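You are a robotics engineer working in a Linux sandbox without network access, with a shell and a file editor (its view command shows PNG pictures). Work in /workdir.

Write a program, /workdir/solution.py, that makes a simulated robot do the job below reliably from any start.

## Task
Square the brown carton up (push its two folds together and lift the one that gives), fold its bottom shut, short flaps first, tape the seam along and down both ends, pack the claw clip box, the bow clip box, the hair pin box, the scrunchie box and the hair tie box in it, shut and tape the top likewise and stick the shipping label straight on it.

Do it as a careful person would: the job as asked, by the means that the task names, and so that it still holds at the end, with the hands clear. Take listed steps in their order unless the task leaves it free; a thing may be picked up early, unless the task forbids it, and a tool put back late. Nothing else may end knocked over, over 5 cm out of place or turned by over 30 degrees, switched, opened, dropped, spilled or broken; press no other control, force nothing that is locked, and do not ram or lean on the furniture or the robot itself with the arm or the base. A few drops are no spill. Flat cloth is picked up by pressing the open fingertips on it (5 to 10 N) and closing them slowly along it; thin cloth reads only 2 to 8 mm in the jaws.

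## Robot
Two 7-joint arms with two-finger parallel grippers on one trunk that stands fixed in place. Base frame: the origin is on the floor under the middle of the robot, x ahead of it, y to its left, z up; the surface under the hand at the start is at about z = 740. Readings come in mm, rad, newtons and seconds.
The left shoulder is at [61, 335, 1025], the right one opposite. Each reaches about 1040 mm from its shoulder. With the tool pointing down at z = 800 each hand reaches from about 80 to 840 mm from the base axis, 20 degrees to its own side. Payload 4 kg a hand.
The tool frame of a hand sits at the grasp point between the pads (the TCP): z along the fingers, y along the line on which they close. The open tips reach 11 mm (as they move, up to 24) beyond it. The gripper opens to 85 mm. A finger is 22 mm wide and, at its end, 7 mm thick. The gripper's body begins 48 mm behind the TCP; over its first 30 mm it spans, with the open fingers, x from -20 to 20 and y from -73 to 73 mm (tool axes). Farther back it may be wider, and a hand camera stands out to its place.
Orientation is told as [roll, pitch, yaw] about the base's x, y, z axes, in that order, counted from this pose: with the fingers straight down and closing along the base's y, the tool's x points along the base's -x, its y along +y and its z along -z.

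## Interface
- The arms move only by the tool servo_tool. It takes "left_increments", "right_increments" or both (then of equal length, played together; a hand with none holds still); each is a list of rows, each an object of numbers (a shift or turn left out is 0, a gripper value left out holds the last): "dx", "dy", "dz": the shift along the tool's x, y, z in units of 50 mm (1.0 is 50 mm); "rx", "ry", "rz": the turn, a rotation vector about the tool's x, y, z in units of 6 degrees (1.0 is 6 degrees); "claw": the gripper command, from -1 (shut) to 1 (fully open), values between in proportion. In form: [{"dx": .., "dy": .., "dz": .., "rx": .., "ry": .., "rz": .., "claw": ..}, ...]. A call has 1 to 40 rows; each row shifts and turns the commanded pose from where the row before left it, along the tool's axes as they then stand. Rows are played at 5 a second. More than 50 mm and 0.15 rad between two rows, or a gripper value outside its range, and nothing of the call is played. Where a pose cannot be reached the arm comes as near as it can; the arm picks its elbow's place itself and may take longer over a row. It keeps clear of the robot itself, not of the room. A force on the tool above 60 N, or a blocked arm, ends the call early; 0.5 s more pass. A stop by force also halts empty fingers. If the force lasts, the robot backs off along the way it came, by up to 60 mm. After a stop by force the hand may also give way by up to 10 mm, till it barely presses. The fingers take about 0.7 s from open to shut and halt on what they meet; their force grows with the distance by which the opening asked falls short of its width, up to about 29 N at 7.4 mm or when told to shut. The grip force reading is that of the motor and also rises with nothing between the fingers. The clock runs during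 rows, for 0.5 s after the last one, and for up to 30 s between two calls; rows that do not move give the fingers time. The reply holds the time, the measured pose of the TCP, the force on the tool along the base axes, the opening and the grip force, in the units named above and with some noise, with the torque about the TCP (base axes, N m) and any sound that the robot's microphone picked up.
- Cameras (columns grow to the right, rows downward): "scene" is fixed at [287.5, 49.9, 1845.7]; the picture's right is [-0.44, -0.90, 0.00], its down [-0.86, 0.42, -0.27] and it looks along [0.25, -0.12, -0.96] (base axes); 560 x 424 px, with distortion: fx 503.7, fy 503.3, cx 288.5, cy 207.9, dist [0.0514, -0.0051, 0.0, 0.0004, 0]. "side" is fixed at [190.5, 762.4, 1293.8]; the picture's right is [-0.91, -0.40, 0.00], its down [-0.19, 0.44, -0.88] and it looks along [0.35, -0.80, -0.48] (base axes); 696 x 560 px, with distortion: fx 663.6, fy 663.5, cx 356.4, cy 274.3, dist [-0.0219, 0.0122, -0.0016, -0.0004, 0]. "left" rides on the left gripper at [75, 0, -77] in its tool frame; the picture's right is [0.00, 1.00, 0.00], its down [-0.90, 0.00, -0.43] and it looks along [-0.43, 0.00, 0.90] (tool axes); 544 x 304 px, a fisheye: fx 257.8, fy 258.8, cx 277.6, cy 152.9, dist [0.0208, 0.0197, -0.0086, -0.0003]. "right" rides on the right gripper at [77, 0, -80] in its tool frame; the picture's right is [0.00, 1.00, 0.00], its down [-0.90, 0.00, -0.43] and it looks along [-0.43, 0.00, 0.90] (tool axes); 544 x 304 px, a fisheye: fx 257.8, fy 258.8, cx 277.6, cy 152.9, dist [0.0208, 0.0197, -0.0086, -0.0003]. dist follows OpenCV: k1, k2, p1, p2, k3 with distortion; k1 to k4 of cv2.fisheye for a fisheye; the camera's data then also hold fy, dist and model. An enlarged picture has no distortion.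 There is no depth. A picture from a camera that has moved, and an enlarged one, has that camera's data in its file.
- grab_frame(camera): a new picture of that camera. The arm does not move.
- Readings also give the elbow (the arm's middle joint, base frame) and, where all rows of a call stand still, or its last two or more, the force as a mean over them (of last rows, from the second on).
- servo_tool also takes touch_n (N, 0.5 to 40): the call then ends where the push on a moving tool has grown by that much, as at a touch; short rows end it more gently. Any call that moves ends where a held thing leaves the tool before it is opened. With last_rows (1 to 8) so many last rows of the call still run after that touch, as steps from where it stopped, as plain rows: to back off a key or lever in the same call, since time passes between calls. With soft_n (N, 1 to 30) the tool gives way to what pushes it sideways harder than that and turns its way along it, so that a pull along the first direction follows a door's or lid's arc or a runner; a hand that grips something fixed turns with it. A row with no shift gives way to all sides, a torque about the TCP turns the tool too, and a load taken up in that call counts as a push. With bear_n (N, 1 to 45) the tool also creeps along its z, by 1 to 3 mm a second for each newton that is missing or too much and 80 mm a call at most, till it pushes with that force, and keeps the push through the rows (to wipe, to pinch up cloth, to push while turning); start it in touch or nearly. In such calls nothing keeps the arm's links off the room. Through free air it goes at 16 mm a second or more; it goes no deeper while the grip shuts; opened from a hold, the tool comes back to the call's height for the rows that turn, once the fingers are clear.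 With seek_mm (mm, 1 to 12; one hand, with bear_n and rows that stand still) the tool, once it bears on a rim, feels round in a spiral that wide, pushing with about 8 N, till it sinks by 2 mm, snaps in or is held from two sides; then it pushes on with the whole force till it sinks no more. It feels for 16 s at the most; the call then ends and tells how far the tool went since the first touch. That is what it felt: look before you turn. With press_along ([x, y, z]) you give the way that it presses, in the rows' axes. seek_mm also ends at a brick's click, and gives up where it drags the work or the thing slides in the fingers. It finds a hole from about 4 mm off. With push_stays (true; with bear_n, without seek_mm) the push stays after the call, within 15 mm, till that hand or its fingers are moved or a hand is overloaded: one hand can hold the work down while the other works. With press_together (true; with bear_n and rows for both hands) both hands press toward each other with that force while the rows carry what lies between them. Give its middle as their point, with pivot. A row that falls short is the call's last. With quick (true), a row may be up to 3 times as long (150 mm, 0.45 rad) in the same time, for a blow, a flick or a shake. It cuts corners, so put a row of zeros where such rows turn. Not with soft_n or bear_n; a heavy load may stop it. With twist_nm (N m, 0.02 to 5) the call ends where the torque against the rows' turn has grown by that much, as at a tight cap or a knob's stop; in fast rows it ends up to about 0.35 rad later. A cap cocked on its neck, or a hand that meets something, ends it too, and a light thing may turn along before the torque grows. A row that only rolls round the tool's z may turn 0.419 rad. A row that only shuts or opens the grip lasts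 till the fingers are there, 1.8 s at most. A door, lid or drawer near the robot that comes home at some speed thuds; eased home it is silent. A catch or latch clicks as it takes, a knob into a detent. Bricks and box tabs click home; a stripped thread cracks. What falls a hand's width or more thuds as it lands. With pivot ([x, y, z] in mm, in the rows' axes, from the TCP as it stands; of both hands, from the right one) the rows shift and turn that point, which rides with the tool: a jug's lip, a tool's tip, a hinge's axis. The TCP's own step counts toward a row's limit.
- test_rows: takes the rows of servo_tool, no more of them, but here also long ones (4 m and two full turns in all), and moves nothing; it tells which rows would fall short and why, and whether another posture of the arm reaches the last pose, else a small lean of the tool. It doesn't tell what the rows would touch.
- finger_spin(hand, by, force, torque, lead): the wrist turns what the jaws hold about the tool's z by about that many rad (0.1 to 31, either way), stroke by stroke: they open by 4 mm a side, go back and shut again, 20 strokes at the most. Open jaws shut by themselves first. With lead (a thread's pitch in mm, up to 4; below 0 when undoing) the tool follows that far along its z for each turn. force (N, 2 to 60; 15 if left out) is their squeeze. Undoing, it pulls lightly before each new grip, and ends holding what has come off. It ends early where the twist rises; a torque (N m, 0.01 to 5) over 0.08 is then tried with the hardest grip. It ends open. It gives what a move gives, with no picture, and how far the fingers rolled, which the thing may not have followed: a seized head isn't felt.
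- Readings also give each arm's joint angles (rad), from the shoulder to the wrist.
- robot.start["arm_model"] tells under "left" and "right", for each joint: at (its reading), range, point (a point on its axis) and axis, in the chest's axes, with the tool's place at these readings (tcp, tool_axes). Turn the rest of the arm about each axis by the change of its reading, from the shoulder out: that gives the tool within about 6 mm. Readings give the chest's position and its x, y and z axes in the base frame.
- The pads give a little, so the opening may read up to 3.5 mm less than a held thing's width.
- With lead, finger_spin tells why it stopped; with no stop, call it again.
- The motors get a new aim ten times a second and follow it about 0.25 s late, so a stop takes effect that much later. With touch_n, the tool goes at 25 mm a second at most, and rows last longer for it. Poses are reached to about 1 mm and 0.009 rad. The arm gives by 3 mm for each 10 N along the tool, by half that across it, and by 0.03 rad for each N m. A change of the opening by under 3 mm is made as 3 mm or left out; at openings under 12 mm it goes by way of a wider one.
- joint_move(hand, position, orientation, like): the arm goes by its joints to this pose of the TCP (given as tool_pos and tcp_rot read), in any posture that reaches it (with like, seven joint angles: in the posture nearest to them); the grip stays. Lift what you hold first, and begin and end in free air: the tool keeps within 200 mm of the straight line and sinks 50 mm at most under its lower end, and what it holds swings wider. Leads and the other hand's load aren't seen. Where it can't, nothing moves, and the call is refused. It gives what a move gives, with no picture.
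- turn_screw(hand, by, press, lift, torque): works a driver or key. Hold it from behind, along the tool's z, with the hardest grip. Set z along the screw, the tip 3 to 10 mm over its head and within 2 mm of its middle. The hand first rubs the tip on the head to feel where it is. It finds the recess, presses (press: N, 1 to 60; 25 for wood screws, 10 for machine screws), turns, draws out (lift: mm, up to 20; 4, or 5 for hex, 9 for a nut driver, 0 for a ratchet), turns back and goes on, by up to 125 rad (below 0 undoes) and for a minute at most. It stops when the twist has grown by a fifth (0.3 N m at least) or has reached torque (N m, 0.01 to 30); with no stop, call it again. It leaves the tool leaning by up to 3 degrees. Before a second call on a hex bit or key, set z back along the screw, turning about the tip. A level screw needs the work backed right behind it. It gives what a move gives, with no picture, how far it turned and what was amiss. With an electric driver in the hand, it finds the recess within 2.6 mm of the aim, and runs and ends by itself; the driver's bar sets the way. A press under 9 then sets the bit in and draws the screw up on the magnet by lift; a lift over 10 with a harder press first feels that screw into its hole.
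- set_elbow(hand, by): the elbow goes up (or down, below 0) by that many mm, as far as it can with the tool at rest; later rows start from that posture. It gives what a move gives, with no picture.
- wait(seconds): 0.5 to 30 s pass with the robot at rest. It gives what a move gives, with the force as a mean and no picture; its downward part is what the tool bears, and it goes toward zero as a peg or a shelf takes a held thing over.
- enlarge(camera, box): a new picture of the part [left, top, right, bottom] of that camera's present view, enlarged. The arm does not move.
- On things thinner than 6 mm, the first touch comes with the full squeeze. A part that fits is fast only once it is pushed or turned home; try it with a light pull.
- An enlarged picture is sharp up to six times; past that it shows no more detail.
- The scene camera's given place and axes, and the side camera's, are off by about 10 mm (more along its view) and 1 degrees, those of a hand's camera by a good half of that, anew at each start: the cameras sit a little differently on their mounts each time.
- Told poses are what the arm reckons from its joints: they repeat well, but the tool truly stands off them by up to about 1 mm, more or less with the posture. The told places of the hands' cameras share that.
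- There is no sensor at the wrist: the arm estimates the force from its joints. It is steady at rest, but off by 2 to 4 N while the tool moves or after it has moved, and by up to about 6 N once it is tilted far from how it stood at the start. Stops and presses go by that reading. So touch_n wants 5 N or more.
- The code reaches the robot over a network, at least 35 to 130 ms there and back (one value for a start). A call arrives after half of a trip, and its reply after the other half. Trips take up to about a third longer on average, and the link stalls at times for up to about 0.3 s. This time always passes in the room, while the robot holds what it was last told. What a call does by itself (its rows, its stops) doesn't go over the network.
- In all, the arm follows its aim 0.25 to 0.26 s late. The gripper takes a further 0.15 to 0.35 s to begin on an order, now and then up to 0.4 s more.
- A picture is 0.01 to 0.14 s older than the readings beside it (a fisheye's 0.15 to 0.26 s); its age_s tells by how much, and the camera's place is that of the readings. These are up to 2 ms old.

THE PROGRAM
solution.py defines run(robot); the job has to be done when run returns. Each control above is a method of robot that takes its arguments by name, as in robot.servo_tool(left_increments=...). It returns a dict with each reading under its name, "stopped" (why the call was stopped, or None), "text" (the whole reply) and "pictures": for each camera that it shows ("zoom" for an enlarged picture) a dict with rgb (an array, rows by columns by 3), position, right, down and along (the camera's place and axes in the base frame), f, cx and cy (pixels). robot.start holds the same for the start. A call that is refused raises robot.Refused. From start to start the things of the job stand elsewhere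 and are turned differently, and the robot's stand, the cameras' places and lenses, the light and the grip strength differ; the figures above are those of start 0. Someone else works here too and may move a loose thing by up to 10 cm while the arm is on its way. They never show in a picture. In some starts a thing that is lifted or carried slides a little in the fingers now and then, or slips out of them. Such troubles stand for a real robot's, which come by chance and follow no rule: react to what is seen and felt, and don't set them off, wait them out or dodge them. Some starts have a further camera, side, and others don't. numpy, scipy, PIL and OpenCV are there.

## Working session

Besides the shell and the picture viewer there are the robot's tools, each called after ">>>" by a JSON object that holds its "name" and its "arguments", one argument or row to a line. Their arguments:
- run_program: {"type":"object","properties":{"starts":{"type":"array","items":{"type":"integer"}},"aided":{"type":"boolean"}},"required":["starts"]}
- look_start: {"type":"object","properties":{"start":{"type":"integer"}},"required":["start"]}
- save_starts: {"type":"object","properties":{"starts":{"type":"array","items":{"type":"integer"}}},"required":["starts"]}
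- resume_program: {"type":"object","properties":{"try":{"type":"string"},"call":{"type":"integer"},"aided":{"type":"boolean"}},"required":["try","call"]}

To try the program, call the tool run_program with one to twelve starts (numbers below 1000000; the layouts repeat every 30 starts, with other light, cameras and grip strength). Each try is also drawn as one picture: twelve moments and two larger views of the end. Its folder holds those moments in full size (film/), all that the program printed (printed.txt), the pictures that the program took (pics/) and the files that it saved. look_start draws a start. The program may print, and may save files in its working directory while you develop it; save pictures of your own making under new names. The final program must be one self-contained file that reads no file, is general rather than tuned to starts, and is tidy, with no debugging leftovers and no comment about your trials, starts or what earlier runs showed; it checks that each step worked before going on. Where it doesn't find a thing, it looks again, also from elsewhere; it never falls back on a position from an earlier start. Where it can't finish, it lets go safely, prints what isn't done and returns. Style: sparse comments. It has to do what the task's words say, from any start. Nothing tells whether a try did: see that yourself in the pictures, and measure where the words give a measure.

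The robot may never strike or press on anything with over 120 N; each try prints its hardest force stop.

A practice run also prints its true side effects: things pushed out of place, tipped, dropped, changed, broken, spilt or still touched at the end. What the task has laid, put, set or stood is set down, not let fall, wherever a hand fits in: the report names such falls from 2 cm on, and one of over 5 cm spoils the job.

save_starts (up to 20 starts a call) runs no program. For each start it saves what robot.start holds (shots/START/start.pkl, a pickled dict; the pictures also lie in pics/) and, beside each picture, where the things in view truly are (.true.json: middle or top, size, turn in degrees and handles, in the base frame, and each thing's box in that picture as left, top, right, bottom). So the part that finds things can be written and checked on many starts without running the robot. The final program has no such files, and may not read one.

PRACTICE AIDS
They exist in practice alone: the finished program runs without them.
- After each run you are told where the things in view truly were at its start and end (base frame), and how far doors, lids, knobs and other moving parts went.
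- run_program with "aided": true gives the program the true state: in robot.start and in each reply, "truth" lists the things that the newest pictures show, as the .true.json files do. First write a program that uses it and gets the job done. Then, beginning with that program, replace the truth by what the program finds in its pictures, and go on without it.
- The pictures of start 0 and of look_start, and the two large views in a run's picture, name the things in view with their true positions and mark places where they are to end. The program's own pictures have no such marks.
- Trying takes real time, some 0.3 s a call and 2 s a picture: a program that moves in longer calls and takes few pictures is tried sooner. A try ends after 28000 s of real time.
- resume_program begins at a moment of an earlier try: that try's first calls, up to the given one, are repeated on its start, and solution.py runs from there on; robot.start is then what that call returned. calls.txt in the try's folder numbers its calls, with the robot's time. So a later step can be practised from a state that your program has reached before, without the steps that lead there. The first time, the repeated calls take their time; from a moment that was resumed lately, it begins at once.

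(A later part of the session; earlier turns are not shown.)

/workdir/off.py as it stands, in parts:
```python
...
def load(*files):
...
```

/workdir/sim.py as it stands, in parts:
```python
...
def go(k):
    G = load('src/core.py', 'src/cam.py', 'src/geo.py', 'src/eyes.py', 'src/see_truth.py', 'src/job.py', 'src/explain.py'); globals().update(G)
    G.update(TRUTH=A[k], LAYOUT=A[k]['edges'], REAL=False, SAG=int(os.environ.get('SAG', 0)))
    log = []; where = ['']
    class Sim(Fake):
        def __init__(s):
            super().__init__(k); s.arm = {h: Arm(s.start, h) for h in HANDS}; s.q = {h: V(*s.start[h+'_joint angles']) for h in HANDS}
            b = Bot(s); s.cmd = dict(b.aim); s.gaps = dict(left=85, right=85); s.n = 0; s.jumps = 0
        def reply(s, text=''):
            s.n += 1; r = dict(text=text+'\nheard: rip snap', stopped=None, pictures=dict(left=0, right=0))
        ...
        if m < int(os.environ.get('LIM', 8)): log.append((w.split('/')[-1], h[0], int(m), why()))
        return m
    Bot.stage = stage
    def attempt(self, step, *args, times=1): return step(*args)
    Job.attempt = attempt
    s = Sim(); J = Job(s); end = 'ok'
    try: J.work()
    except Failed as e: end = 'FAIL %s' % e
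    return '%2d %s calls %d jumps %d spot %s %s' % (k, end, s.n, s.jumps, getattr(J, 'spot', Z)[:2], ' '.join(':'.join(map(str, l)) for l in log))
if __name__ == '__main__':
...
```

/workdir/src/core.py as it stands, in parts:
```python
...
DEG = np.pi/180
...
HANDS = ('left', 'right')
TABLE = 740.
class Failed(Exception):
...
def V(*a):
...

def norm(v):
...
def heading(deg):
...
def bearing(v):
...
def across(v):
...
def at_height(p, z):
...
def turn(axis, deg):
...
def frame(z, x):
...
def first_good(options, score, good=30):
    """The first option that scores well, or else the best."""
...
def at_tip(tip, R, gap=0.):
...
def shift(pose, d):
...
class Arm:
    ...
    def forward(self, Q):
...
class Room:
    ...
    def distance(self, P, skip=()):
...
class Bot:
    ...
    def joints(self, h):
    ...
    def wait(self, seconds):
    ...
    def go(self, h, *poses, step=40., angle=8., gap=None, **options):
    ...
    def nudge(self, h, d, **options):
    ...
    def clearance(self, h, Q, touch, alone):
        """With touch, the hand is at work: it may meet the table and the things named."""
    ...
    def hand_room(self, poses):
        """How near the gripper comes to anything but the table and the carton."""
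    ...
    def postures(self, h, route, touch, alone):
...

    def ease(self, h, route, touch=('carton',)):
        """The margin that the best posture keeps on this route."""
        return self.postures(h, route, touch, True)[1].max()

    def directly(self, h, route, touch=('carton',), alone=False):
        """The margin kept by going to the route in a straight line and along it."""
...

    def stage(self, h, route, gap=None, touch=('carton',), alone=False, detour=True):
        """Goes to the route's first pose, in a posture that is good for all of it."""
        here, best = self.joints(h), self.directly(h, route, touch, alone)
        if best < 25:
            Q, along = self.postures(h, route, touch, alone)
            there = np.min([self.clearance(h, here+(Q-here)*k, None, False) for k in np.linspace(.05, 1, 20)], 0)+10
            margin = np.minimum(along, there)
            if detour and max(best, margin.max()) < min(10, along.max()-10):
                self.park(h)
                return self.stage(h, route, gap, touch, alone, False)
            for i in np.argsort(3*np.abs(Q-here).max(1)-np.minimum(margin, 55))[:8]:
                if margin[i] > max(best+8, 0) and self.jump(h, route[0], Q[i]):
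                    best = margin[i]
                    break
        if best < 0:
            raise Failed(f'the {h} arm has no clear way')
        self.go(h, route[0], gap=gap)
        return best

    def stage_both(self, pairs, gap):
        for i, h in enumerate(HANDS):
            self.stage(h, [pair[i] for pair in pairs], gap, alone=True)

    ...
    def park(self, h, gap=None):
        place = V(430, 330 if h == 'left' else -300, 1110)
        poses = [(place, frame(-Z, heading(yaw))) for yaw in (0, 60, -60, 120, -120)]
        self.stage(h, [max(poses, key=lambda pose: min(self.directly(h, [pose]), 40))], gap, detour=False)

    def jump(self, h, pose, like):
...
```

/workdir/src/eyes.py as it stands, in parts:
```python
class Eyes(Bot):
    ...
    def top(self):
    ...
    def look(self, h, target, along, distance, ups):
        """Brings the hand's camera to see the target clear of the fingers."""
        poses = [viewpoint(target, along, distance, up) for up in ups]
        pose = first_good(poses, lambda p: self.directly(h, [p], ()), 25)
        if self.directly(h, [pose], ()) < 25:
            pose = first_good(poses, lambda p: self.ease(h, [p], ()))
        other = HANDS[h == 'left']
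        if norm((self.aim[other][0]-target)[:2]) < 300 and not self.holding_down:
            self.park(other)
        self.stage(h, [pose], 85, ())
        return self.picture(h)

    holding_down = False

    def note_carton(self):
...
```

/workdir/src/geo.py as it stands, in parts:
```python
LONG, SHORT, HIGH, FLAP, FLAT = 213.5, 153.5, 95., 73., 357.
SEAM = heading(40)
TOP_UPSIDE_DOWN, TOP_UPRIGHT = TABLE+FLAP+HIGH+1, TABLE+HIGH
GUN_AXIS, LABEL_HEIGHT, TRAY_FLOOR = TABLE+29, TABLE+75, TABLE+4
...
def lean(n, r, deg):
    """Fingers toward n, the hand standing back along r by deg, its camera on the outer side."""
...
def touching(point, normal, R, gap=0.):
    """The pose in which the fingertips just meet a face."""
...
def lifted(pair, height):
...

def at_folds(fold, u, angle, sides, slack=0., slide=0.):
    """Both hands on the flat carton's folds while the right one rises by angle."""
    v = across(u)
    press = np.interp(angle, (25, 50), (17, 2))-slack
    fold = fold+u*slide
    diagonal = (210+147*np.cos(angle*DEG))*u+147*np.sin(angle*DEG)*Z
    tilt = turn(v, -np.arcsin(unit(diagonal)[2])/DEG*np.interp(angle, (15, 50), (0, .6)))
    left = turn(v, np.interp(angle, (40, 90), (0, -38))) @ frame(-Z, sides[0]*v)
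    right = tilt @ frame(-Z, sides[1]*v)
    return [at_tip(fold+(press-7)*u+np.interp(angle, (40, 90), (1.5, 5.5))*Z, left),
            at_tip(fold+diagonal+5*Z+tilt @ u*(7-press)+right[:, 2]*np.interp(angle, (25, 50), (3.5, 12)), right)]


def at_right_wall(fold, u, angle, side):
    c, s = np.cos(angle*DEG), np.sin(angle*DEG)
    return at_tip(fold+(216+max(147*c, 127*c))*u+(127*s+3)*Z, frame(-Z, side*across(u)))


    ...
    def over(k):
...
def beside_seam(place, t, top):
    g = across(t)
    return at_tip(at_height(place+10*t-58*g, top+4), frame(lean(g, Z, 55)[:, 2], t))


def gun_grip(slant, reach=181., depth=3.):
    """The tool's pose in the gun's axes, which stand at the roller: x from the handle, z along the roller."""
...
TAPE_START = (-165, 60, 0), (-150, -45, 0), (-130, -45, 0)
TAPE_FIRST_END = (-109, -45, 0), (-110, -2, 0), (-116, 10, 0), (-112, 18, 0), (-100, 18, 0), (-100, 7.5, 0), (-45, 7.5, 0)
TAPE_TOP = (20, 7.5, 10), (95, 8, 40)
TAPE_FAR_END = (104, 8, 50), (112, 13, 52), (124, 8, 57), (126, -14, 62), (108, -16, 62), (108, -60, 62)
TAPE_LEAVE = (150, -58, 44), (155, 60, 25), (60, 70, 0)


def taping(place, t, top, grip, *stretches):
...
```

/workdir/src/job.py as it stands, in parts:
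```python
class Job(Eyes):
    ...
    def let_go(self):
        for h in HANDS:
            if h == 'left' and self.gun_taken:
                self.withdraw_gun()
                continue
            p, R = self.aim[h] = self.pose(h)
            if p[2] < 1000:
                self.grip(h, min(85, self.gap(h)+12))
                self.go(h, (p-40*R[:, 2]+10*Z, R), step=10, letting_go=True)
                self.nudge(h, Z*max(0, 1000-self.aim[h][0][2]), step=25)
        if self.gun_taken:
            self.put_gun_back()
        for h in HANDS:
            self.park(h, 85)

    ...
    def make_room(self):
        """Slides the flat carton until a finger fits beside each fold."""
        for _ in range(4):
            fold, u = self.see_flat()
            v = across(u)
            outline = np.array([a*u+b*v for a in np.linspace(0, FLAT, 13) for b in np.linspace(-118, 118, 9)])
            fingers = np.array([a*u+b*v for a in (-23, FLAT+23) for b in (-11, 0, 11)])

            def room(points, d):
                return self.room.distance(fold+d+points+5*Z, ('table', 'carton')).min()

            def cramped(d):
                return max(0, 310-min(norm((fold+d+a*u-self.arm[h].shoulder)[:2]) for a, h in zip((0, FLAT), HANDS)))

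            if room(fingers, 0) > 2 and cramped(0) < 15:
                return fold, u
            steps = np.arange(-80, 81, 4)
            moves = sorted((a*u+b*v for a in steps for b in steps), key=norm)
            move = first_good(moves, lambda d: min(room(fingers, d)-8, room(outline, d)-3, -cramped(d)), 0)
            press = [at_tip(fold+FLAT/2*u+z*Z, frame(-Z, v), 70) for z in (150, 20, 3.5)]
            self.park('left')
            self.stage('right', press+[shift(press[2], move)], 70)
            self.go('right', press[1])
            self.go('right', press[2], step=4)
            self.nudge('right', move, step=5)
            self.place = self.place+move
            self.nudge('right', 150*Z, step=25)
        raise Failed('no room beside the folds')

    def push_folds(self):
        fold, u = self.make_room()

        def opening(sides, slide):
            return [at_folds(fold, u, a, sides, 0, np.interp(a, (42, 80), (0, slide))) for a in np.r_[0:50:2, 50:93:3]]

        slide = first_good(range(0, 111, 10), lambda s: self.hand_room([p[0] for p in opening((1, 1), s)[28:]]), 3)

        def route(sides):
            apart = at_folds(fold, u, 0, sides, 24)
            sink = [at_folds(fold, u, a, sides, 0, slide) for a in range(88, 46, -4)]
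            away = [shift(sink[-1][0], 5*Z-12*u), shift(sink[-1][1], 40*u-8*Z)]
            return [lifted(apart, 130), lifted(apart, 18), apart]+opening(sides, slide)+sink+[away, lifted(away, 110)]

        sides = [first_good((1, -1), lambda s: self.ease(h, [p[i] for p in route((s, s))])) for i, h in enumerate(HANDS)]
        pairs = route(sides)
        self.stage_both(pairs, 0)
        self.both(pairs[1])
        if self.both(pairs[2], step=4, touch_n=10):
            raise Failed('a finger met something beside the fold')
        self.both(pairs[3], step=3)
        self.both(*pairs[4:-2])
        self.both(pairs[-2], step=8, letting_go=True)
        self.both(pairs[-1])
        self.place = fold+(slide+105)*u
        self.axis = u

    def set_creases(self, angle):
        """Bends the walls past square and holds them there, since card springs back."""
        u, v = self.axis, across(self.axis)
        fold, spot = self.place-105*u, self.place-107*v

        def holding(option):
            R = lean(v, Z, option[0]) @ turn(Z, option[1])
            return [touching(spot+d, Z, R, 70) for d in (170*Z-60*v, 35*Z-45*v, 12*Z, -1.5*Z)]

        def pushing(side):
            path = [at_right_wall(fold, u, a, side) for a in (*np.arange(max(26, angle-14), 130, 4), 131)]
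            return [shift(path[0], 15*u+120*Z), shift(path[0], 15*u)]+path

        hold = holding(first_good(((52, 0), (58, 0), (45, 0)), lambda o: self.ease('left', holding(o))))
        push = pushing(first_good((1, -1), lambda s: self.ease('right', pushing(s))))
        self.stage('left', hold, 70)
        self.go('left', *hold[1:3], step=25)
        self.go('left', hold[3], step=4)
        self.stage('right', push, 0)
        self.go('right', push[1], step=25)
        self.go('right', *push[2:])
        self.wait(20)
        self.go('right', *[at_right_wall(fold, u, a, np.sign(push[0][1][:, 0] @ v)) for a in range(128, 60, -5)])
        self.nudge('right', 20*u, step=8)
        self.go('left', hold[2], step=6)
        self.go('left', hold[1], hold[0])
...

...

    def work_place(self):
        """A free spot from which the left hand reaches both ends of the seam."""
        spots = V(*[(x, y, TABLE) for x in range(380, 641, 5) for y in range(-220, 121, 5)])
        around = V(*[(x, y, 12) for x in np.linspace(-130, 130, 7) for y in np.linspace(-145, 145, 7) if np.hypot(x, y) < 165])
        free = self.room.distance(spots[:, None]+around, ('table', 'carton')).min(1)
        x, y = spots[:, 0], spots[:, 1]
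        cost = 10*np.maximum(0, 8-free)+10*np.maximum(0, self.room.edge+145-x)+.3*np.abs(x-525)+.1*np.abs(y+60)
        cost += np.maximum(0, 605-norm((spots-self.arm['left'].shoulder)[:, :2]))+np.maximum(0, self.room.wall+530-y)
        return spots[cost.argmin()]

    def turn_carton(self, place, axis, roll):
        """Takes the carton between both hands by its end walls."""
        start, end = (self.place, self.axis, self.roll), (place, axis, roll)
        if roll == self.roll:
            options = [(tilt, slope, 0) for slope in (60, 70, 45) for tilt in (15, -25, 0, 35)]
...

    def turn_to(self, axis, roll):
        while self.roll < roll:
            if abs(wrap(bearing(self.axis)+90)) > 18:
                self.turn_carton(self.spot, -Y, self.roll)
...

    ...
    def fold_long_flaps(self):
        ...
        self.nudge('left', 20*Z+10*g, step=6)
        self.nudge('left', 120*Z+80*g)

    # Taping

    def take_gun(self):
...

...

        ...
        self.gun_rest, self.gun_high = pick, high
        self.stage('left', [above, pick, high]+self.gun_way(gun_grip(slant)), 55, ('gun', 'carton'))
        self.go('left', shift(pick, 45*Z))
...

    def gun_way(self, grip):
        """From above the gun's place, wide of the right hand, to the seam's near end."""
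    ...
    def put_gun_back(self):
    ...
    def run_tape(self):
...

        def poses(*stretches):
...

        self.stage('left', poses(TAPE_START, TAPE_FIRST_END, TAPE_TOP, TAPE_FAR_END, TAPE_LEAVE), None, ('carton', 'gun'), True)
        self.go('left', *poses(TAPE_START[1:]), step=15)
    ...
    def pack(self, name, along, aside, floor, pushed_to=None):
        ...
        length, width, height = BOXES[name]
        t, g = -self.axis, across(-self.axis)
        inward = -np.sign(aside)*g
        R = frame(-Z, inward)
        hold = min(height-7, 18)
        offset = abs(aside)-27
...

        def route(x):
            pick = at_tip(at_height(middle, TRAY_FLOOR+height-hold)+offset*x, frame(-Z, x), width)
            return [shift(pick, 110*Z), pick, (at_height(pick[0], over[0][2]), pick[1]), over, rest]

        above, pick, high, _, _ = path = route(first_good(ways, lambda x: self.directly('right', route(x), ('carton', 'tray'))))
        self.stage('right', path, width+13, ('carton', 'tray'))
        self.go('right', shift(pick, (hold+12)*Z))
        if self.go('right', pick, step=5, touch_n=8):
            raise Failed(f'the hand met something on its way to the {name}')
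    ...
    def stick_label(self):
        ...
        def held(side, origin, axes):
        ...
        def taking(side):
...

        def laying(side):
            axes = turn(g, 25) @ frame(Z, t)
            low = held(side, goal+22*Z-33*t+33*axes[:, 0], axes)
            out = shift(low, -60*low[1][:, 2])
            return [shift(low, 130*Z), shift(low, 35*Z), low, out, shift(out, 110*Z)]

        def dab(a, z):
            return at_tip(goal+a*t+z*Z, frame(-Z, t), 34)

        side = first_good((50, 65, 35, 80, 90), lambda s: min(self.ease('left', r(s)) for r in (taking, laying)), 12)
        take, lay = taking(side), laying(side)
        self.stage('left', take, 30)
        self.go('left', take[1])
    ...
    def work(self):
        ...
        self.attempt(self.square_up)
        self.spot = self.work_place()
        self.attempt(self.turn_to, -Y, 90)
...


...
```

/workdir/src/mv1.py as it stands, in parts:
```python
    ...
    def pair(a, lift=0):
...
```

```bash
cd /workdir && python3 - <<'E'
import pickle, numpy as np
A=pickle.load(open('tmp/layouts.pkl','rb'))
S=np.array([61,335]);R=np.array([61,-335])
for k in range(30):
    T=A[k];c=T['brown carton'];u=np.array([np.cos(np.radians(c['yaw'])),np.sin(np.radians(c['yaw']))]);f=np.array(c['centre'][:2])-105*u
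    bs=[T[n]['centre'][:2] for n in T if n.endswith(' box') and 'goal' not in n]
    d=[np.linalg.norm(np.array(b)-R) for b in bs]
    l=T['shipping label']
    print(k,'edges',np.round(T['edges']).astype(int),'fold',f.round().astype(int),'yaw',round(c['yaw']),'dL %d dR %d'%(np.linalg.norm(f-S),np.linalg.norm(f+357*u-R)),'boxes %d..%d ymin-wall %d'%(min(d),max(d),min(b[1] for b in bs)-T['edges'][1]),'label',np.round(l['centre'][:2]).astype(int),round(l['yaw']+90))
E
```

```text
0 edges [ 332 -708  548] fold [559  87] yaw -103 dL 555 dR 423 boxes 446..570 ymin-wall 190 label [596 381] -17
1 edges [ 196 -668  560] fold [358  89] yaw -76 dL 385 dR 390 boxes 349..495 ymin-wall 130 label [467 376] -10
2 edges [ 208 -668  588] fold [510  23] yaw -131 dL 546 dR 232 boxes 337..477 ymin-wall 181 label [471 407] -22
3 edges [ 256 -704  520] fold [485  50] yaw -96 dL 510 dR 387 boxes 303..435 ymin-wall 210 label [509 333] 9
4 edges [ 336 -680  576] fold [556 103] yaw -103 dL 546 dR 424 boxes 592..704 ymin-wall 153 label [600 380] -20
5 edges [ 264 -572  664] fold [546 133] yaw -95 dL 525 dR 467 boxes 390..503 ymin-wall 134 label [524 439] 16
6 edges [ 260 -648  616] fold [411  97] yaw -62 dL 423 dR 530 boxes 406..552 ymin-wall 136 label [502 393] 25
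7 edges [ 300 -532  708] fold [480 153] yaw -96 dL 456 dR 404 boxes 385..507 ymin-wall 104 label [531 478] -7
8 edges [ 304 -588  612] fold [571 205] yaw -104 dL 526 dR 466 boxes 340..496 ymin-wall 196 label [541 439] -1
9 edges [ 256 -604  656] fold [490 110] yaw -91 dL 484 dR 431 boxes 463..574 ymin-wall 156 label [480 457] -10
10 edges [ 260 -644  608] fold [487 151] yaw -99 dL 464 dR 393 boxes 414..546 ymin-wall 177 label [502 423] -15
11 edges [ 396 -556  692] fold [591 248] yaw -88 dL 537 dR 588 boxes 518..632 ymin-wall 144 label [651 509] -14
12 edges [ 372 -696  516] fold [526  56] yaw -82 dL 542 dR 516 boxes 423..566 ymin-wall 167 label [614 347] -7
13 edges [ 236 -600  584] fold [455 120] yaw -98 dL 448 dR 358 boxes 457..588 ymin-wall 169 label [477 453] -13
14 edges [ 292 -588  636] fold [562 154] yaw -123 dL 532 dR 360 boxes 482..627 ymin-wall 95 label [534 466] 10
15 edges [ 220 -708  524] fold [462   4] yaw -100 dL 519 dR 339 boxes 301..440 ymin-wall 123 label [437 361] -3
16 edges [ 264 -580  636] fold [509 196] yaw -81 dL 468 dR 533 boxes 346..471 ymin-wall 138 label [555 476] -20
17 edges [ 240 -656  584] fold [459 117] yaw -84 dL 453 dR 446 boxes 464..585 ymin-wall 173 label [484 403] -4
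18 edges [ 340 -612  640] fold [679 165] yaw -127 dL 641 dR 456 boxes 410..540 ymin-wall 186 label [604 439] -8
19 edges [ 348 -672  552] fold [571 100] yaw -74 dL 561 dR 615 boxes 484..620 ymin-wall 136 label [606 362] 6
20 edges [ 404 -716  536] fold [605  -5] yaw -93 dL 642 dR 526 boxes 483..647 ymin-wall 142 label [632 325] 26
21 edges [ 216 -596  416] fold [388  69] yaw -58 dL 421 dR 526 boxes 274..426 ymin-wall 117 label [451 472] 6
22 edges [ 296 -700  536] fold [519  83] yaw -88 dL 523 dR 474 boxes 360..494 ymin-wall 242 label [577 378] -35
23 edges [ 296 -760  556] fold [515  83] yaw -98 dL 518 dR 409 boxes 454..591 ymin-wall 203 label [552 383] -32
24 edges [ 304 -568  668] fold [510 190] yaw -109 dL 471 dR 382 boxes 405..529 ymin-wall 173 label [541 519] -18
25 edges [ 324 -764  472] fold [489  29] yaw -62 dL 526 dR 597 boxes 570..733 ymin-wall 178 label [575 288] -12
26 edges [ 360 -732  528] fold [557  67] yaw -87 dL 563 dR 516 boxes 400..532 ymin-wall 131 label [607 346] 16
27 edges [ 216 -732  508] fold [377  31] yaw -80 dL 438 dR 378 boxes 322..468 ymin-wall 146 label [436 317] -27
28 edges [ 240 -572  712] fold [501 176] yaw -111 dL 467 dR 358 boxes 305..417 ymin-wall 186 label [487 503] -12
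29 edges [ 344 -620  596] fold [553  92] yaw -81 dL 548 dR 552 boxes 405..517 ymin-wall 143 label [609 418] -5
```

```bash
cd /workdir && python3 - <<'E'
def sub(f, *pairs):
    s=open(f).read()
    for a,b in pairs:
        assert a in s, (f, a)
        s=s.replace(a,b)
    open(f,'w').write(s)
open('tmp/sub.py','w').write('''def sub(f, *pairs):
    s=open(f).read()
    for a,b in pairs:
        assert a in s, (f, a)
        s=s.replace(a,b)
    open(f,'w').write(s)
''')
sub('src/geo.py',
("def at_folds(fold, u, angle, sides, slack=0., slide=0.):","""def beside_fold(u, side, outward):
    return turn(u, -outward) @ frame(-Z, side*across(u))


def at_folds(fold, u, angle, stance, slack=0., slide=0.):"""),
("    fold = fold+u*slide\n","    fold = fold+u*slide+Z*stance[1]*.17\n"),
("@ frame(-Z, sides[0]*v)","@ beside_fold(u, *stance)"),
("tilt @ frame(-Z, sides[1]*v)","tilt @ beside_fold(u, *stance)"),
("def at_right_wall(fold, u, angle, side):","def at_right_wall(fold, u, angle, stance):"),
("(127*s+3)*Z, frame(-Z, side*across(u)))","(127*s+3)*Z, beside_fold(u, *stance))"),
("SEAM = heading(40)\n",""),
)
s=open('src/job.py').read()
a=s.index("            def cramped(d):"); b=s.index("            if room(fingers, 0) > 2")
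s=s[:a]+s[b:]
a=s.index("        def opening(sides, slide):"); b=s.index("        self.stage_both(pairs, 0)")
s=s[:a]+"""        def opening(stance, slide):
            return [at_folds(fold, u, a, stance, 0, np.interp(a, (42, 80), (0, slide))) for a in np.r_[0:50:2, 50:93:3]]

        slide = first_good(range(0, 111, 10), lambda s: self.hand_room([p[0] for p in opening((1, 0), s)[28:]]), 3)

        def route(i, stance):
            apart = at_folds(fold, u, 0, stance, 24)
            sink = [at_folds(fold, u, a, stance, 0, slide) for a in range(88, 46, -4)]
            away = [shift(sink[-1][0], 5*Z-12*u), shift(sink[-1][1], 40*u-8*Z)]
            whole = [lifted(apart, 130), lifted(apart, 18), apart]+opening(stance, slide)+sink+[away, lifted(away, 110)]
            return [pair[i] for pair in whole]

        pairs = list(zip(*[route(i, first_good(STANCES, lambda s: self.ease(h, route(i, s)), 15)) for i, h in enumerate(HANDS)]))
"""+s[b:]
a=s.index("        fold, spot = self.place-105*u"); b=s.index("        self.nudge('right', 20*u, step=8)")
s=s[:a]+"""        fold = self.place-105*u

        def holding(aside, gap, out):
            d = turn(Z, aside) @ v
            spot = self.place-out*v
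            return [touching(spot+k, Z, lean(d, Z, 52), gap) for k in (170*Z-60*d, 35*Z-45*d, 12*Z, -1.5*Z)]

        def pushing(stance):
            path = [at_right_wall(fold, u, a, stance) for a in (*np.arange(max(26, angle-14), 130, 4), 131)]
            return [shift(path[0], 15*u+120*Z), shift(path[0], 15*u)]+path

        way = first_good(((0, 70, 107), (20, 50, 103), (35, 40, 99)), lambda w: self.ease('left', holding(*w)), 15)
        stance = first_good(STANCES, lambda s: self.ease('right', pushing(s)), 15)
        hold, push = holding(*way), pushing(stance)
        self.stage('left', hold, way[1])
        self.go('left', *hold[1:3], step=25)
        self.go('left', hold[3], step=4)
        self.stage('right', push, 0)
        self.go('right', push[1], step=25)
        self.go('right', *push[2:])
        self.wait(20)
        self.go('right', *[at_right_wall(fold, u, a, stance) for a in range(128, 60, -5)])
"""+s[b:]
a=s.index("    def work_place(self):"); b=s.index("    def turn_carton(")
s=s[:a]+'''    def work_place(self):
        """A free spot and a heading for the seam at which the left hand can tape both its ends."""
        places = V(*[(x, y, a) for x in range(380, 641, 5) for y in range(-220, 121, 5) for a in (40, 46, 52, 58)])
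        x, y, angle = places.T
        spots, seams = np.c_[x, y, 0*x+TABLE], np.c_[np.cos(angle*DEG), np.sin(angle*DEG), 0*x]
        around = V(*[(x, y, 12) for x in np.linspace(-130, 130, 7) for y in np.linspace(-145, 145, 7) if np.hypot(x, y) < 165])
        cost = .3*np.abs(x-525)+.1*np.abs(y+60)+angle
        cost += 10*np.maximum(0, 8-self.room.distance(spots[:, None]+around, ('table', 'carton')).min(1))
        cost += 10*np.maximum(0, self.room.edge+145-x)
        cost += 3*np.maximum(0, 45-self.room.distance(spots+375*seams+150*Z, ('table', 'carton')))
        cost += np.maximum(0, 605-norm((spots-self.arm['left'].shoulder)[:, :2]))+np.maximum(0, self.room.wall+530-y)
        return spots[cost.argmin()], seams[cost.argmin()]

'''+s[b:]
open('src/job.py','w').write(s)
sub('src/job.py',
(" and cramped(0) < 15",""),(", -cramped(d))",")"),
("self.spot = self.work_place()","self.spot, self.seam = self.work_place()"),("-SEAM","-self.seam"),
("+90)) > 18:","+90)) > 18 or norm(self.place-self.spot) > 70:"),
("        self.nudge('left', 120*Z+80*g)\n","        self.nudge('left', 120*Z+80*g)\n        self.shut = True\n        self.note_carton()\n"),
("        self.put_gun_back()\n        self.shut = True\n","        self.put_gun_back()\n"),
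("""        self.stage('left', [above, pick, high]+self.gun_way(gun_grip(slant)), 55, ('gun', 'carton'))""",
"""        onward = self.gun_way(gun_grip(slant))+taping(self.place, -self.axis, self.top(), gun_grip(slant+10), *TAPE_PASS)
        self.stage('left', [above, pick, high]+onward, 55, ('gun', 'carton'), True)"""),
("poses(TAPE_START, TAPE_FIRST_END, TAPE_TOP, TAPE_FAR_END, TAPE_LEAVE)","poses(*TAPE_PASS)"),
("""        def route(x):
            pick = at_tip(at_height(middle, TRAY_FLOOR+height-hold)+offset*x, frame(-Z, x), width)
            return [shift(pick, 110*Z), pick, (at_height(pick[0], over[0][2]), pick[1]), over, rest]

        above, pick, high, _, _ = path = route(first_good(ways, lambda x: self.directly('right', route(x), ('carton', 'tray'))))
""","""        outward = middle-at_height(self.arm['right'].shoulder, middle[2])
        tilt = turn(across(outward), -np.interp(norm(outward), (660, 740), (0, 9)))

        def route(x):
            pick = at_tip(at_height(middle, TRAY_FLOOR+height-hold)+offset*x, tilt @ frame(-Z, x), width)
            back = -pick[1][:, 2]
            return [shift(pick, 100*back), pick, shift(pick, back*(over[0][2]-pick[0][2])), over, rest]

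        above, pick, high, _, _ = path = route(first_good(ways, lambda x: self.directly('right', route(x), ('carton', 'tray'))))
"""),
("        self.go('right', shift(pick, (hold+12)*Z))\n","        self.go('right', shift(pick, -(hold+12)*pick[1][:, 2]))\n"),
("""        t, g = -self.axis, across(-self.axis)
        goal = at_height(self.place+39*g, self.top())

""","""
"""),
("""        def laying(side):
            axes = turn(g, 25) @ frame(Z, t)
            low = held(side, goal+22*Z-33*t+33*axes[:, 0], axes)
""","""        def goal(t):
            return at_height(self.place+39*across(t), self.top())

        def laying(side, t):
            axes = turn(across(t), 25) @ frame(Z, t)
            low = held(side, goal(t)+22*Z-33*t+33*axes[:, 0], axes)
"""),
("at_tip(goal+a*t+z*Z","at_tip(goal(t)+a*t+z*Z"),
("""        side = first_good((50, 65, 35, 80, 90), lambda s: min(self.ease('left', r(s)) for r in (taking, laying)), 12)
        take, lay = taking(side), laying(side)
""","""        side = first_good((50, 65, 35, 80, 95), lambda s: self.ease('left', taking(s)), 15)
        if self.ease('left', laying(side, -self.axis)) < 15:
            self.turn_to(-heading(side+10), 270)
        t = -self.axis
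        take, lay = taking(side), laying(side, t)
"""),
)
sub('src/geo.py',("(60, 70, 0)\n","(60, 70, 0)\nTAPE_PASS = TAPE_START, TAPE_FIRST_END, TAPE_TOP, TAPE_FAR_END, TAPE_LEAVE\n"),
("def beside_fold(","STANCES = [(side, outward) for outward in (0, 10, 20) for side in (1, -1)]\n\n\ndef beside_fold("))
sub('src/core.py',("def ease(self, h, route, touch=('carton',)):","def ease(self, h, route, touch=('carton',), alone=True):"),("self.postures(h, route, touch, True)[1].max()","self.postures(h, route, touch, alone)[1].max()"),
("place = V(430, 330 if h == 'left' else -300, 1110)","place = V(430, 330 if h == 'left' else max(-400, self.room.wall+215), 1110)"))
sub('src/eyes.py',("""        pose = first_good(poses, lambda p: self.directly(h, [p], ()), 25)
        if self.directly(h, [pose], ()) < 25:
            pose = first_good(poses, lambda p: self.ease(h, [p], ()))
""",""),("""            self.park(other)
""","""            self.park(other)
        pose = first_good(poses, lambda p: self.directly(h, [p], ()), 25)
        if self.directly(h, [pose], ()) < 25:
            pose = first_good(poses, lambda p: self.ease(h, [p], (), False))
"""),("< 300 and not","< 330 and not"))
sub('sim.py',("getattr(J, 'spot', Z)[:2]","str(getattr(J, 'spot', Z)[:2])+' %.0f' % bearing(getattr(J, 'seam', X))"))
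E
(time LIM=3 python3 sim.py) > tmp/sim.txt 2>&1; cut -c1-600 tmp/sim.txt
```

```text
 0 ok calls 419 jumps 19 spot [530. -45.] 40 
 1 ok calls 439 jumps 25 spot [500. -85.] 58 shut_and_tape/take_gun90:l:X:[0 j6 @9/68] shut_and_tape/run_tape90:l:X:[65 leaflet/ball14 @24/35] MISS:run_tape90:r shut_and_tape/take_gun270:l:X:[-18 pole/ball2 @33/68] shut_and_tape/run_tape270:l:X:[28 leaflet/ball14 @24/35]
 2 ok calls 439 jumps 26 spot [470. -80.] 58 shut_and_tape/take_gun90:l:X:[-29 pole/ball2 @35/68] MISS:run_tape90:r shut_and_tape/take_gun270:l:X:[20 j6 @9/68]
 3 ok calls 449 jumps 24 spot [525. -60.] 40 turn_to/turn_carton0:r:X:[37 j6 @31/32]
 4 ok calls 424 jumps 24 spot [525. -60.] 46 MISS:run_tape90:r
 5 ok calls 448 jumps 34 spot [520. -45.] 58 MISS:fold_long_flaps90:l shut_and_tape/take_gun90:l:X:[-14 pole/ball1 @40/70] shut_and_tape/run_tape90:l:X:[85 j4 @15/35] MISS:run_tape90:r put_gun_back90:l:0:[1 leaflet/ball12 @18/19] MISS:run_tape270:r put_gun_back270:l:0:[1 leaflet/ball12 @18/19]
 6 ok calls 443 jumps 27 spot [525. -60.] 58 shut_and_tape/take_gun90:l:X:[-15 pole/ball1 @38/68] shut_and_tape/run_tape90:l:X:[93 j4 @15/35] MISS:run_tape90:r MISS:run_tape270:r
 7 ok calls 445 jumps 34 spot [555.  -5.] 58 shut_and_tape/fold_long_flaps90:r:X:[-3447 miss @0/10] shut_and_tape/run_tape90:l:X:[95 j4 @14/35] MISS:park90:r shut_and_tape/fold_long_flaps270:r:X:[-69 miss @4/10] shut_and_tape/run_tape270:l:X:[38 feeder/ball5 @24/35] MISS:park270:r
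 8 ok calls 428 jumps 27 spot [525. -50.] 52 shut_and_tape/run_tape90:l:X:[76 tray/ball12 @3/35] MISS:run_tape90:r MISS:run_tape270:r
 9 ok calls 447 jumps 32 spot [520. -60.] 58 shut_and_tape/take_gun90:l:X:[-11 pole/ball1 @39/69] shut_and_tape/run_tape90:l:X:[90 j4 @15/35] MISS:run_tape90:r MISS:run_tape270:r
10 ok calls 442 jumps 27 spot [525. -60.] 58 shut_and_tape/take_gun90:l:X:[-19 pole/ball1 @38/68] shut_and_tape/run_tape90:l:X:[93 j4 @15/35] MISS:run_tape90:r MISS:run_tape270:r
11 ok calls 441 jumps 28 spot [545. -25.] 40 shut_and_tape/run_tape90:l:X:[65 j4 @5/35] MISS:run_tape90:r MISS:fold_long_flaps270:l
12 ok calls 423 jumps 22 spot [525. -60.] 40 
13 ok calls 441 jumps 29 spot [515. -65.] 58 shut_and_tape/take_gun90:l:X:[-37 pole/ball2 @34/70] shut_and_tape/run_tape90:l:X:[88 j4 @16/35] MISS:run_tape90:r shut_and_tape/take_gun270:l:X:[42 j4 @4/70] MISS:run_tape270:r
14 ok calls 448 jumps 33 spot [525. -55.] 58 shut_and_tape/take_gun90:l:X:[-11 pole/ball1 @38/70] shut_and_tape/run_tape90:l:X:[92 j4 @15/35] MISS:run_tape90:r MISS:run_tape270:r
15 ok calls 450 jumps 26 spot [ 485. -100.] 40 
16 ok calls 440 jumps 27 spot [520. -50.] 58 shut_and_tape/take_gun90:l:X:[-14 pole/ball1 @39/69] shut_and_tape/run_tape90:l:X:[87 j4 @15/35] MISS:run_tape90:r MISS:run_tape270:r
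17 ok calls 426 jumps 25 spot [515. -70.] 58 shut_and_tape/take_gun90:l:X:[-13 pole/ball1 @37/69] shut_and_tape/run_tape90:l:X:[89 j4 @16/35] MISS:run_tape90:r put_gun_back90:l:2:[8 leaflet/ball12 @18/19] MISS:run_tape270:r
18 ok calls 441 jumps 27 spot [525. -60.] 46 turn_to/turn_carton0:r:X:[14 wall/ball1 @4/32] MISS:run_tape90:r
19 ok calls 438 jumps 23 spot [515. -70.] 40 
20 ok calls 449 jumps 21 spot [550. -60.] 40 MISS:run_tape90:r
21 ok calls 440 jumps 25 spot [470. -65.] 58 turn_to/turn_carton0:r:X:[32 tray/ball10 @4/32] shut_and_tape/run_tape90:l:X:[47 j4 @16/35] MISS:run_tape90:r shut_and_tape/run_tape270:l:X:[25 j4 @16/35] stick_label270:l:X:[9 pole/ball4 @5/9]
22 ok calls 436 jumps 26 spot [525. -60.] 46 MISS:run_tape90:r shut_and_tape/take_gun270:l:X:[28 feeder/ball6 @56/67]
23 ok calls 418 jumps 18 spot [525. -60.] 40 
24 ok calls 439 jumps 23 spot [535. -40.] 52 turn_to/turn_carton0:r:X:[25 tray/ball10 @4/32] take_gun90:l:1:[1 j1 @57/70] shut_and_tape/run_tape90:l:X:[98 j4 @13/35] MISS:run_tape90:r MISS:turn_carton180:l MISS:run_tape270:r
25 ok calls 436 jumps 21 spot [525. -60.] 40 look/park0:r:X:[100 miss @0/1]
26 ok calls 436 jumps 21 spot [525. -60.] 40 
27 ok calls 455 jumps 26 spot [495. -90.] 46 
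28 ok calls 438 jumps 25 spot [495. -45.] 58 shut_and_tape/take_gun90:l:X:[-30 pole/ball2 @38/70] shut_and_tape/run_tape90:l:X:[70 j4 @15/35] MISS:run_tape90:r shut_and_tape/take_gun270:l:X:[18 j4 @4/70] stick_label270:l:0:[8 pole/ball4 @5/9]
29 ok calls 438 jumps 22 spot [510. -70.] 40 

real	5m20.794s
user	10m27.175s
sys	0m1.619s
```

```bash
cd /workdir && cat > tmp/e.py <<'E'
from sub import sub
s=open('src/core.py').read()
a=s.index("    def stage(self, h, route"); b=s.index("    def stage_both(")
s=s[:a]+'''    def swing(self, h, A, B):
        """The margin kept by going from postures to postures by the joints."""
        return np.min([self.clearance(h, A+(B-A)*k, None, False) for k in np.linspace(.1, 1, 19)], 0)+10

    def go_round(self, h, goals):
        arm, here = self.arm[h], self.joints(h)
        goals = goals[self.random.integers(len(goals), size=300)]
        Q = np.clip((here+goals)/2+self.random.normal(0, .4, goals.shape), arm.low+.15, arm.high-.15)
        margin = np.minimum(self.swing(h, here, Q), self.swing(h, Q, goals))
        places, turns = arm.forward(Q)[:2]
        for i in np.argsort(3*np.abs(Q-here).max(1)-np.minimum(margin, 40))[:12]:
            if margin[i] > 10 and self.jump(h, (places[i], turns[i]), Q[i]):
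                return

    def stage(self, h, route, gap=None, touch=('carton',), alone=False):
        """Goes to the route's first pose, in a posture that is good for all of it."""
        for detours in (2, 1, 0):
            here, best = self.joints(h), self.directly(h, route, touch, alone)
            if best >= 25:
                break
            Q, along = self.postures(h, route, touch, alone)
            margin = np.minimum(along, self.swing(h, here, Q))
            for i in np.argsort(3*np.abs(Q-here).max(1)-np.minimum(margin, 55))[:8]:
                if margin[i] > max(best+8, min(10, along.max()-10)*bool(detours), 0) and self.jump(h, route[0], Q[i]):
                    best = margin[i]
                    break
            if best >= min(10, along.max()-10) or not detours:
                break
            self.go_round(h, Q[along > min(along.max()-10, 30)])
        if best < 0:
            raise Failed(f'the {h} arm has no clear way')
        self.go(h, route[0], gap=gap)
        return best

'''+s[b:]
s=s.replace(", gap, detour=False)",", gap)")
open('src/core.py','w').write(s)
sub('src/geo.py',("frame(lean(g, Z, 55)[:, 2], t))","turn(g, -15) @ frame(lean(g, Z, 55)[:, 2], t))"))
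sub('src/job.py',("(40, 46, 52, 58)","(36, 40, 44)"),("+angle\n","+2*np.abs(angle-40)\n"))
E
PYTHONPATH=tmp python3 tmp/e.py; (time LIM=3 python3 sim.py) > tmp/sim.txt 2>&1; cut -c1-600 tmp/sim.txt
```

```text
 0 ok calls 419 jumps 19 spot [530. -45.] 40 
 1 ok calls 472 jumps 40 spot [ 385. -150.] 44 shut_and_tape/take_gun90:l:X:[-19 pole/ball3 @33/69] MISS:take_gun90:l shut_and_tape/run_tape90:l:X:[-9 pole/ball4 @0/35] HIT:run_tape90:l:-8 turn_to/turn_carton180:l:X:[-22 feeder/ball4 @28/33] turn_carton180:r:1:[1 wall/ball1 @4/33] HIT:turn_carton180:r:-14 shut_and_tape/take_gun270:l:X:[-54 pole/ball3 @33/69] shut_and_tape/run_tape270:l:X:[-9 pole/ball4 @0/35] HIT:run_tape270:l:-8
 2 ok calls 458 jumps 32 spot [465. -15.] 44 MISS:fold_long_flaps90:l fold_long_flaps270:l:0:[0 j4 @2/7] shut_and_tape/take_gun270:l:X:[-39 pole/ball2 @34/66] stick_label270:l:X:[-23 pole/ball4 @5/9] HIT:stick_label270:l:-5
 3 ok calls 445 jumps 21 spot [525. -60.] 40 
 4 ok calls 420 jumps 20 spot [525. -60.] 44 
 5 ok calls 447 jumps 37 spot [540.  75.] 44 shut_and_tape/fold_long_flaps90:r:X:[-896 miss @0/10] MISS:fold_long_flaps90:r shut_and_tape/take_gun90:l:X:[-146 miss @33/67] shut_and_tape/run_tape90:l:X:[17 j4 @4/35] MISS:run_tape90:r put_gun_back90:l:0:[1 leaflet/ball12 @18/19] shut_and_tape/run_tape270:l:X:[-496 miss @3/35] MISS:run_tape270:l HIT:run_tape270:l:-3 put_gun_back270:l:0:[1 leaflet/ball12 @18/19]
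 6 ok calls 452 jumps 24 spot [535.   0.] 44 MISS:take_gun90:l
 7 ok calls 441 jumps 28 spot [485.  -5.] 44 MISS:turn_carton180:l MISS:fold_long_flaps270:l stick_label270:l:X:[-11 pole/ball4 @5/9] HIT:stick_label270:l:-7
 8 ok calls 458 jumps 34 spot [580.  60.] 44 shut_and_tape/fold_long_flaps90:r:X:[-13958 miss @0/10] MISS:fold_long_flaps90:r shut_and_tape/run_tape90:l:X:[44 j4 @3/35] shut_and_tape/fold_long_flaps270:r:X:[-527 miss @0/10] MISS:fold_long_flaps270:r shut_and_tape/run_tape270:l:X:[13 leaflet/ball14 @24/35]
 9 ok calls 457 jumps 30 spot [465. -75.] 44 take_gun90:l:1:[2 pole/ball2 @37/69] shut_and_tape/take_gun270:l:X:[-19 pole/ball2 @36/69]
10 ok calls 449 jumps 36 spot [535.   5.] 44 shut_and_tape/take_gun90:l:X:[-47 miss @30/66]
11 ok calls 442 jumps 30 spot [545. -25.] 40 shut_and_tape/run_tape90:l:X:[65 j4 @5/35]
12 ok calls 424 jumps 24 spot [525. -60.] 40 
13 ok calls 439 jumps 26 spot [450. -70.] 44 shut_and_tape/take_gun270:l:X:[-28 pole/ball2 @38/70]
14 ok calls 455 jumps 27 spot [475. -60.] 44 
15 ok calls 443 jumps 19 spot [ 485. -100.] 40 take_gun90:l:0:[34 j6 @9/67]
16 ok calls 446 jumps 36 spot [540.  70.] 44 shut_and_tape/fold_long_flaps90:r:X:[-4354 miss @0/10] MISS:fold_long_flaps90:r shut_and_tape/take_gun90:l:X:[-138 miss @31/66] MISS:take_gun90:l shut_and_tape/run_tape90:l:X:[20 j4 @4/35] MISS:run_tape90:r shut_and_tape/run_tape270:l:X:[-98 miss @3/35] MISS:run_tape270:l
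17 ok calls 423 jumps 24 spot [520. -10.] 44 shut_and_tape/take_gun90:l:X:[3 j6 @9/67]
18 ok calls 458 jumps 30 spot [505. -75.] 40 
19 ok calls 439 jumps 25 spot [515. -70.] 40 
20 ok calls 454 jumps 26 spot [550. -60.] 40 
21 ok calls 455 jumps 33 spot [410. -70.] 44 shut_and_tape/take_gun90:l:X:[-20 pole/ball3 @35/69] shut_and_tape/run_tape90:l:X:[-2 pole/ball4 @0/35] shut_and_tape/fold_long_flaps270:l:X:[-973 miss @2/7] MISS:fold_long_flaps270:l shut_and_tape/take_gun270:l:X:[-36 pole/ball3 @34/69] MISS:take_gun270:l shut_and_tape/run_tape270:l:X:[-2 pole/ball4 @0/35] stick_label270:l:X:[-2 pole/ball3 @8/9] HIT:stick_label270:l:-4
22 ok calls 446 jumps 22 spot [530. -50.] 44 
23 ok calls 418 jumps 18 spot [525. -60.] 40 
24 ok calls 460 jumps 32 spot [500. -40.] 44 
25 ok calls 436 jumps 23 spot [525. -60.] 40 look/park0:r:X:[100 miss @0/1]
26 ok calls 435 jumps 21 spot [525. -60.] 40 
27 ok calls 445 jumps 17 spot [495. -85.] 44 
28 ok calls 461 jumps 36 spot [520.  75.] 44 shut_and_tape/take_gun90:l:X:[-102 miss @34/67] MISS:take_gun90:l shut_and_tape/run_tape90:l:X:[8 j4 @4/35] shut_and_tape/run_tape270:l:X:[-568 miss @2/35] MISS:run_tape270:l HIT:run_tape270:l:-3
29 ok calls 442 jumps 28 spot [510. -70.] 40 

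real	5m38.462s
user	10m55.863s
sys	0m1.308s
```

```bash
cd /workdir && cat src/calib0.py; cat mk.sh; ls runs | tail -5; ls runs/040*/ runs/040*/pics | head -30; python3 -c "
import pickle
A=pickle.load(open('tmp/layouts.pkl','rb'))
for n,t in A[0].items(): print(n,t)
" | cut -c1-220 | grep -v flap
```

```text
from scipy.optimize import least_squares
def shifted(c, e):
    A = np.array([c['right'], c['down'], c['along']]).T
    B = A @ Rot.from_rotvec(e[3:]*D).as_matrix()
    return dict(c, position=c['position']+A @ e[:3], right=B[:, 0], down=B[:, 1], along=B[:, 2])
def table_view(c, z, box, s):
    xs = np.arange(box[0], box[1], 1/s); ys = np.arange(box[2], box[3], 1/s)
    P = np.stack(np.broadcast_arrays(xs[:, None], ys[None], z), -1)
    uv = project(c, P).astype(np.float32); H, W = c['rgb'].shape[:2]
    d = P-c['position']; n = np.linalg.norm(d, axis=-1)
    ok = (uv[..., 0] > 3) & (uv[..., 0] < W-4) & (uv[..., 1] > 3) & (uv[..., 1] < H-4) & (d @ c['along'] > .45*n) & (-d[..., 2] > .5*n)
    return cv2.remap(c['rgb'], uv[..., 0], uv[..., 1], cv2.INTER_CUBIC), ok, uv
def finger_mask(c):
    H, W = c['rgb'].shape[:2]; m = np.zeros((H, W), np.uint8)
    for s in (1, -1):
        cv2.fillPoly(m, [np.int32([(c['cx']+s*x, y) for x, y in ((70, 180), (125, 180), (165, 230), (235, 230), (260, H), (0, H), (0, 275), (100, 275), (75, 230))])], 1)
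    return m > 0
def calibrate(views, z=760., s=1.):
    box = (200, 950, -720, 620); sift = cv2.SIFT_create(1500, contrastThreshold=0.012); F = []
    for c in views:
        im, ok, uv = table_view(c, z, box, s)
        ok &= cv2.remap(np.uint8(~finger_mask(c)), uv[..., 0], uv[..., 1], cv2.INTER_NEAREST) > 0
        g = cv2.cvtColor(im, cv2.COLOR_RGB2GRAY); g = np.uint8(np.clip(g*(140/np.median(g[ok])), 0, 255))
        kp, de = sift.detectAndCompute(g, cv2.erode(np.uint8(ok), np.ones((9, 9))))
        xy = np.array([k.pt for k in kp])-0.25
        P = np.c_[box[0]+xy[:, 1]/s, box[2]+xy[:, 0]/s, np.full(len(xy), z)]
        d = rays(c, project(c, P)); F.append((d @ np.array([c['right'], c['down'], c['along']]).T, de, P))
    I, J, A, B = [], [], [], []
    for i in range(len(views)):
        for j in range(i):
            for m, n in cv2.BFMatcher().knnMatch(F[i][1], F[j][1], k=2):
                if m.distance < .75*n.distance and np.linalg.norm(F[i][2][m.queryIdx]-F[j][2][m.trainIdx]) < 150:
                    I.append(i); J.append(j); A.append(F[i][0][m.queryIdx]); B.append(F[j][0][m.trainIdx])
    I, J, A, B = map(np.array, (I, J, A, B))
    def miss(e):
        C = [shifted(c, e) for c in views]; O = np.array([c['position'] for c in C]); M = np.array([[c['right'], c['down'], c['along']] for c in C])
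        a = np.einsum('ni,nij->nj', A, M[I]); b = np.einsum('ni,nij->nj', B, M[J]); n = np.cross(a, b)
        return np.einsum('ni,ni->n', O[I]-O[J], n)/np.linalg.norm(n, axis=1)
    e = np.zeros(6); prior = V(6, 6, 6, .7, .7, .7)
    for gate in (25, 6, 2.5):
        keep = np.abs(miss(e)) < gate
        e = least_squares(lambda x: np.r_[miss(x)[keep], 2*x/prior], e, loss='soft_l1', f_scale=gate/4).x
    return e, int(keep.sum()), float(np.std(miss(e)[keep])), np.bincount(np.r_[I[keep], J[keep]])
#!/bin/bash
cd /workdir; cat "$@" > solution.py; python3 -m py_compile solution.py
036_start7
037_start7
038_start7
039_start7
040_start7
runs/040_start7/:
calls.txt
film
film.png
pics
printed.txt
solution.py
z0.pkl
z0.png
z1.pkl
z1.png
z2.pkl
z2.png
z3.pkl
z3.png
z4.pkl
z4.png
z5.pkl
z5.png
z6.pkl
z6.png
z7.pkl
z7.png
z8.pkl
z8.png

runs/040_start7/pics:
348_left.json
348_left.png
356_side.json
brown carton {'name': 'brown carton', 'centre': [535.0, -15.0, 742.0], 'size': [210.0, 91.0, 4.0], 'yaw': -103.0, 'tilt': 0, 'foot_top_z': [740.0, 743.0], 'box': [269, 343, 398, 385]}
claw clip box {'name': 'claw clip box', 'centre': [573.0, -518.0, 761.0], 'size': [85.0, 46.0, 34.0], 'yaw': 158.0, 'tilt': 0, 'foot_top_z': [744.0, 778.0], 'box': [414, 241, 462, 262]}
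brown carton inside {'name': 'brown carton inside', 'top': [496.0, -6.0, 818.0], 'size': [198.0, 138.0], 'yaw': -103.0}
bow clip box {'name': 'bow clip box', 'centre': [484.0, -477.0, 757.0], 'size': [80.0, 50.0, 26.0], 'yaw': 153.0, 'tilt': 0, 'foot_top_z': [744.0, 770.0], 'box': [451, 253, 501, 278]}
hair pin box {'name': 'hair pin box', 'centre': [604.0, -458.0, 754.0], 'size': [70.0, 36.0, 20.0], 'yaw': 154.0, 'tilt': 0, 'foot_top_z': [744.0, 764.0], 'box': [393, 253, 432, 273]}
scrunchie box {'name': 'scrunchie box', 'centre': [521.0, -379.0, 761.0], 'size': [54.0, 54.0, 34.0], 'yaw': 160.0, 'tilt': 0, 'foot_top_z': [744.0, 778.0], 'box': [420, 259, 463, 288]}
hair tie box {'name': 'hair tie box', 'centre': [628.0, -398.0, 758.0], 'size': [75.0, 40.0, 28.0], 'yaw': 157.0, 'tilt': 0, 'foot_top_z': [744.0, 772.0], 'box': [368, 254, 412, 278]}
shipping label {'name': 'shipping label', 'centre': [596.0, 381.0, 815.0], 'size': [70.0, 100.0, 0.0], 'yaw': -107.0, 'tilt': 0, 'foot_top_z': [813.0, 816.0], 'box': [30, 384, 162, 448]}
white order tray {'name': 'white order tray', 'centre': [556.0, -439.0, 747.0], 'size': [215.0, 205.0, 14.0], 'yaw': 156.0, 'tilt': 0, 'foot_top_z': [740.0, 754.0], 'box': [357, 187, 501, 246]}
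brown carton left wall {'name': 'brown carton left wall', 'centre': [542.0, 14.0, 748.0], 'moves': 'turns', 'axis': [-0.97, 0.23, 0.0], 'pivot': [525.0, -59.0, 749.0], 'now': 2.0, 'shut_open': [90.0, 0.0], 'box': [271, 3
blue tape gun {'name': 'blue tape gun', 'centre': [596.0, 210.0, 769.0], 'size': [307.0, 125.0, 58.0], 'yaw': -3.0, 'tilt': 0, 'foot_top_z': [740.0, 798.0], 'handles': [[501.0, 197.0, 769.0]], 'box': [158, 315, 356, 426]
brown carton back wall {'name': 'brown carton back wall', 'centre': [501.0, -161.0, 751.0], 'moves': 'turns', 'axis': [-0.97, 0.23, 0.0], 'pivot': [477.0, -264.0, 749.0], 'now': 178.0, 'shut_open': [90.0, 0.0], 'box': [3
edges (np.float64(332.0), np.float64(-708.0), np.float64(548.0))
carton leaflet {'centre': [np.float64(832.0), np.float64(-58.0), 873], 'yaw': -90, 'guess': 1}
```

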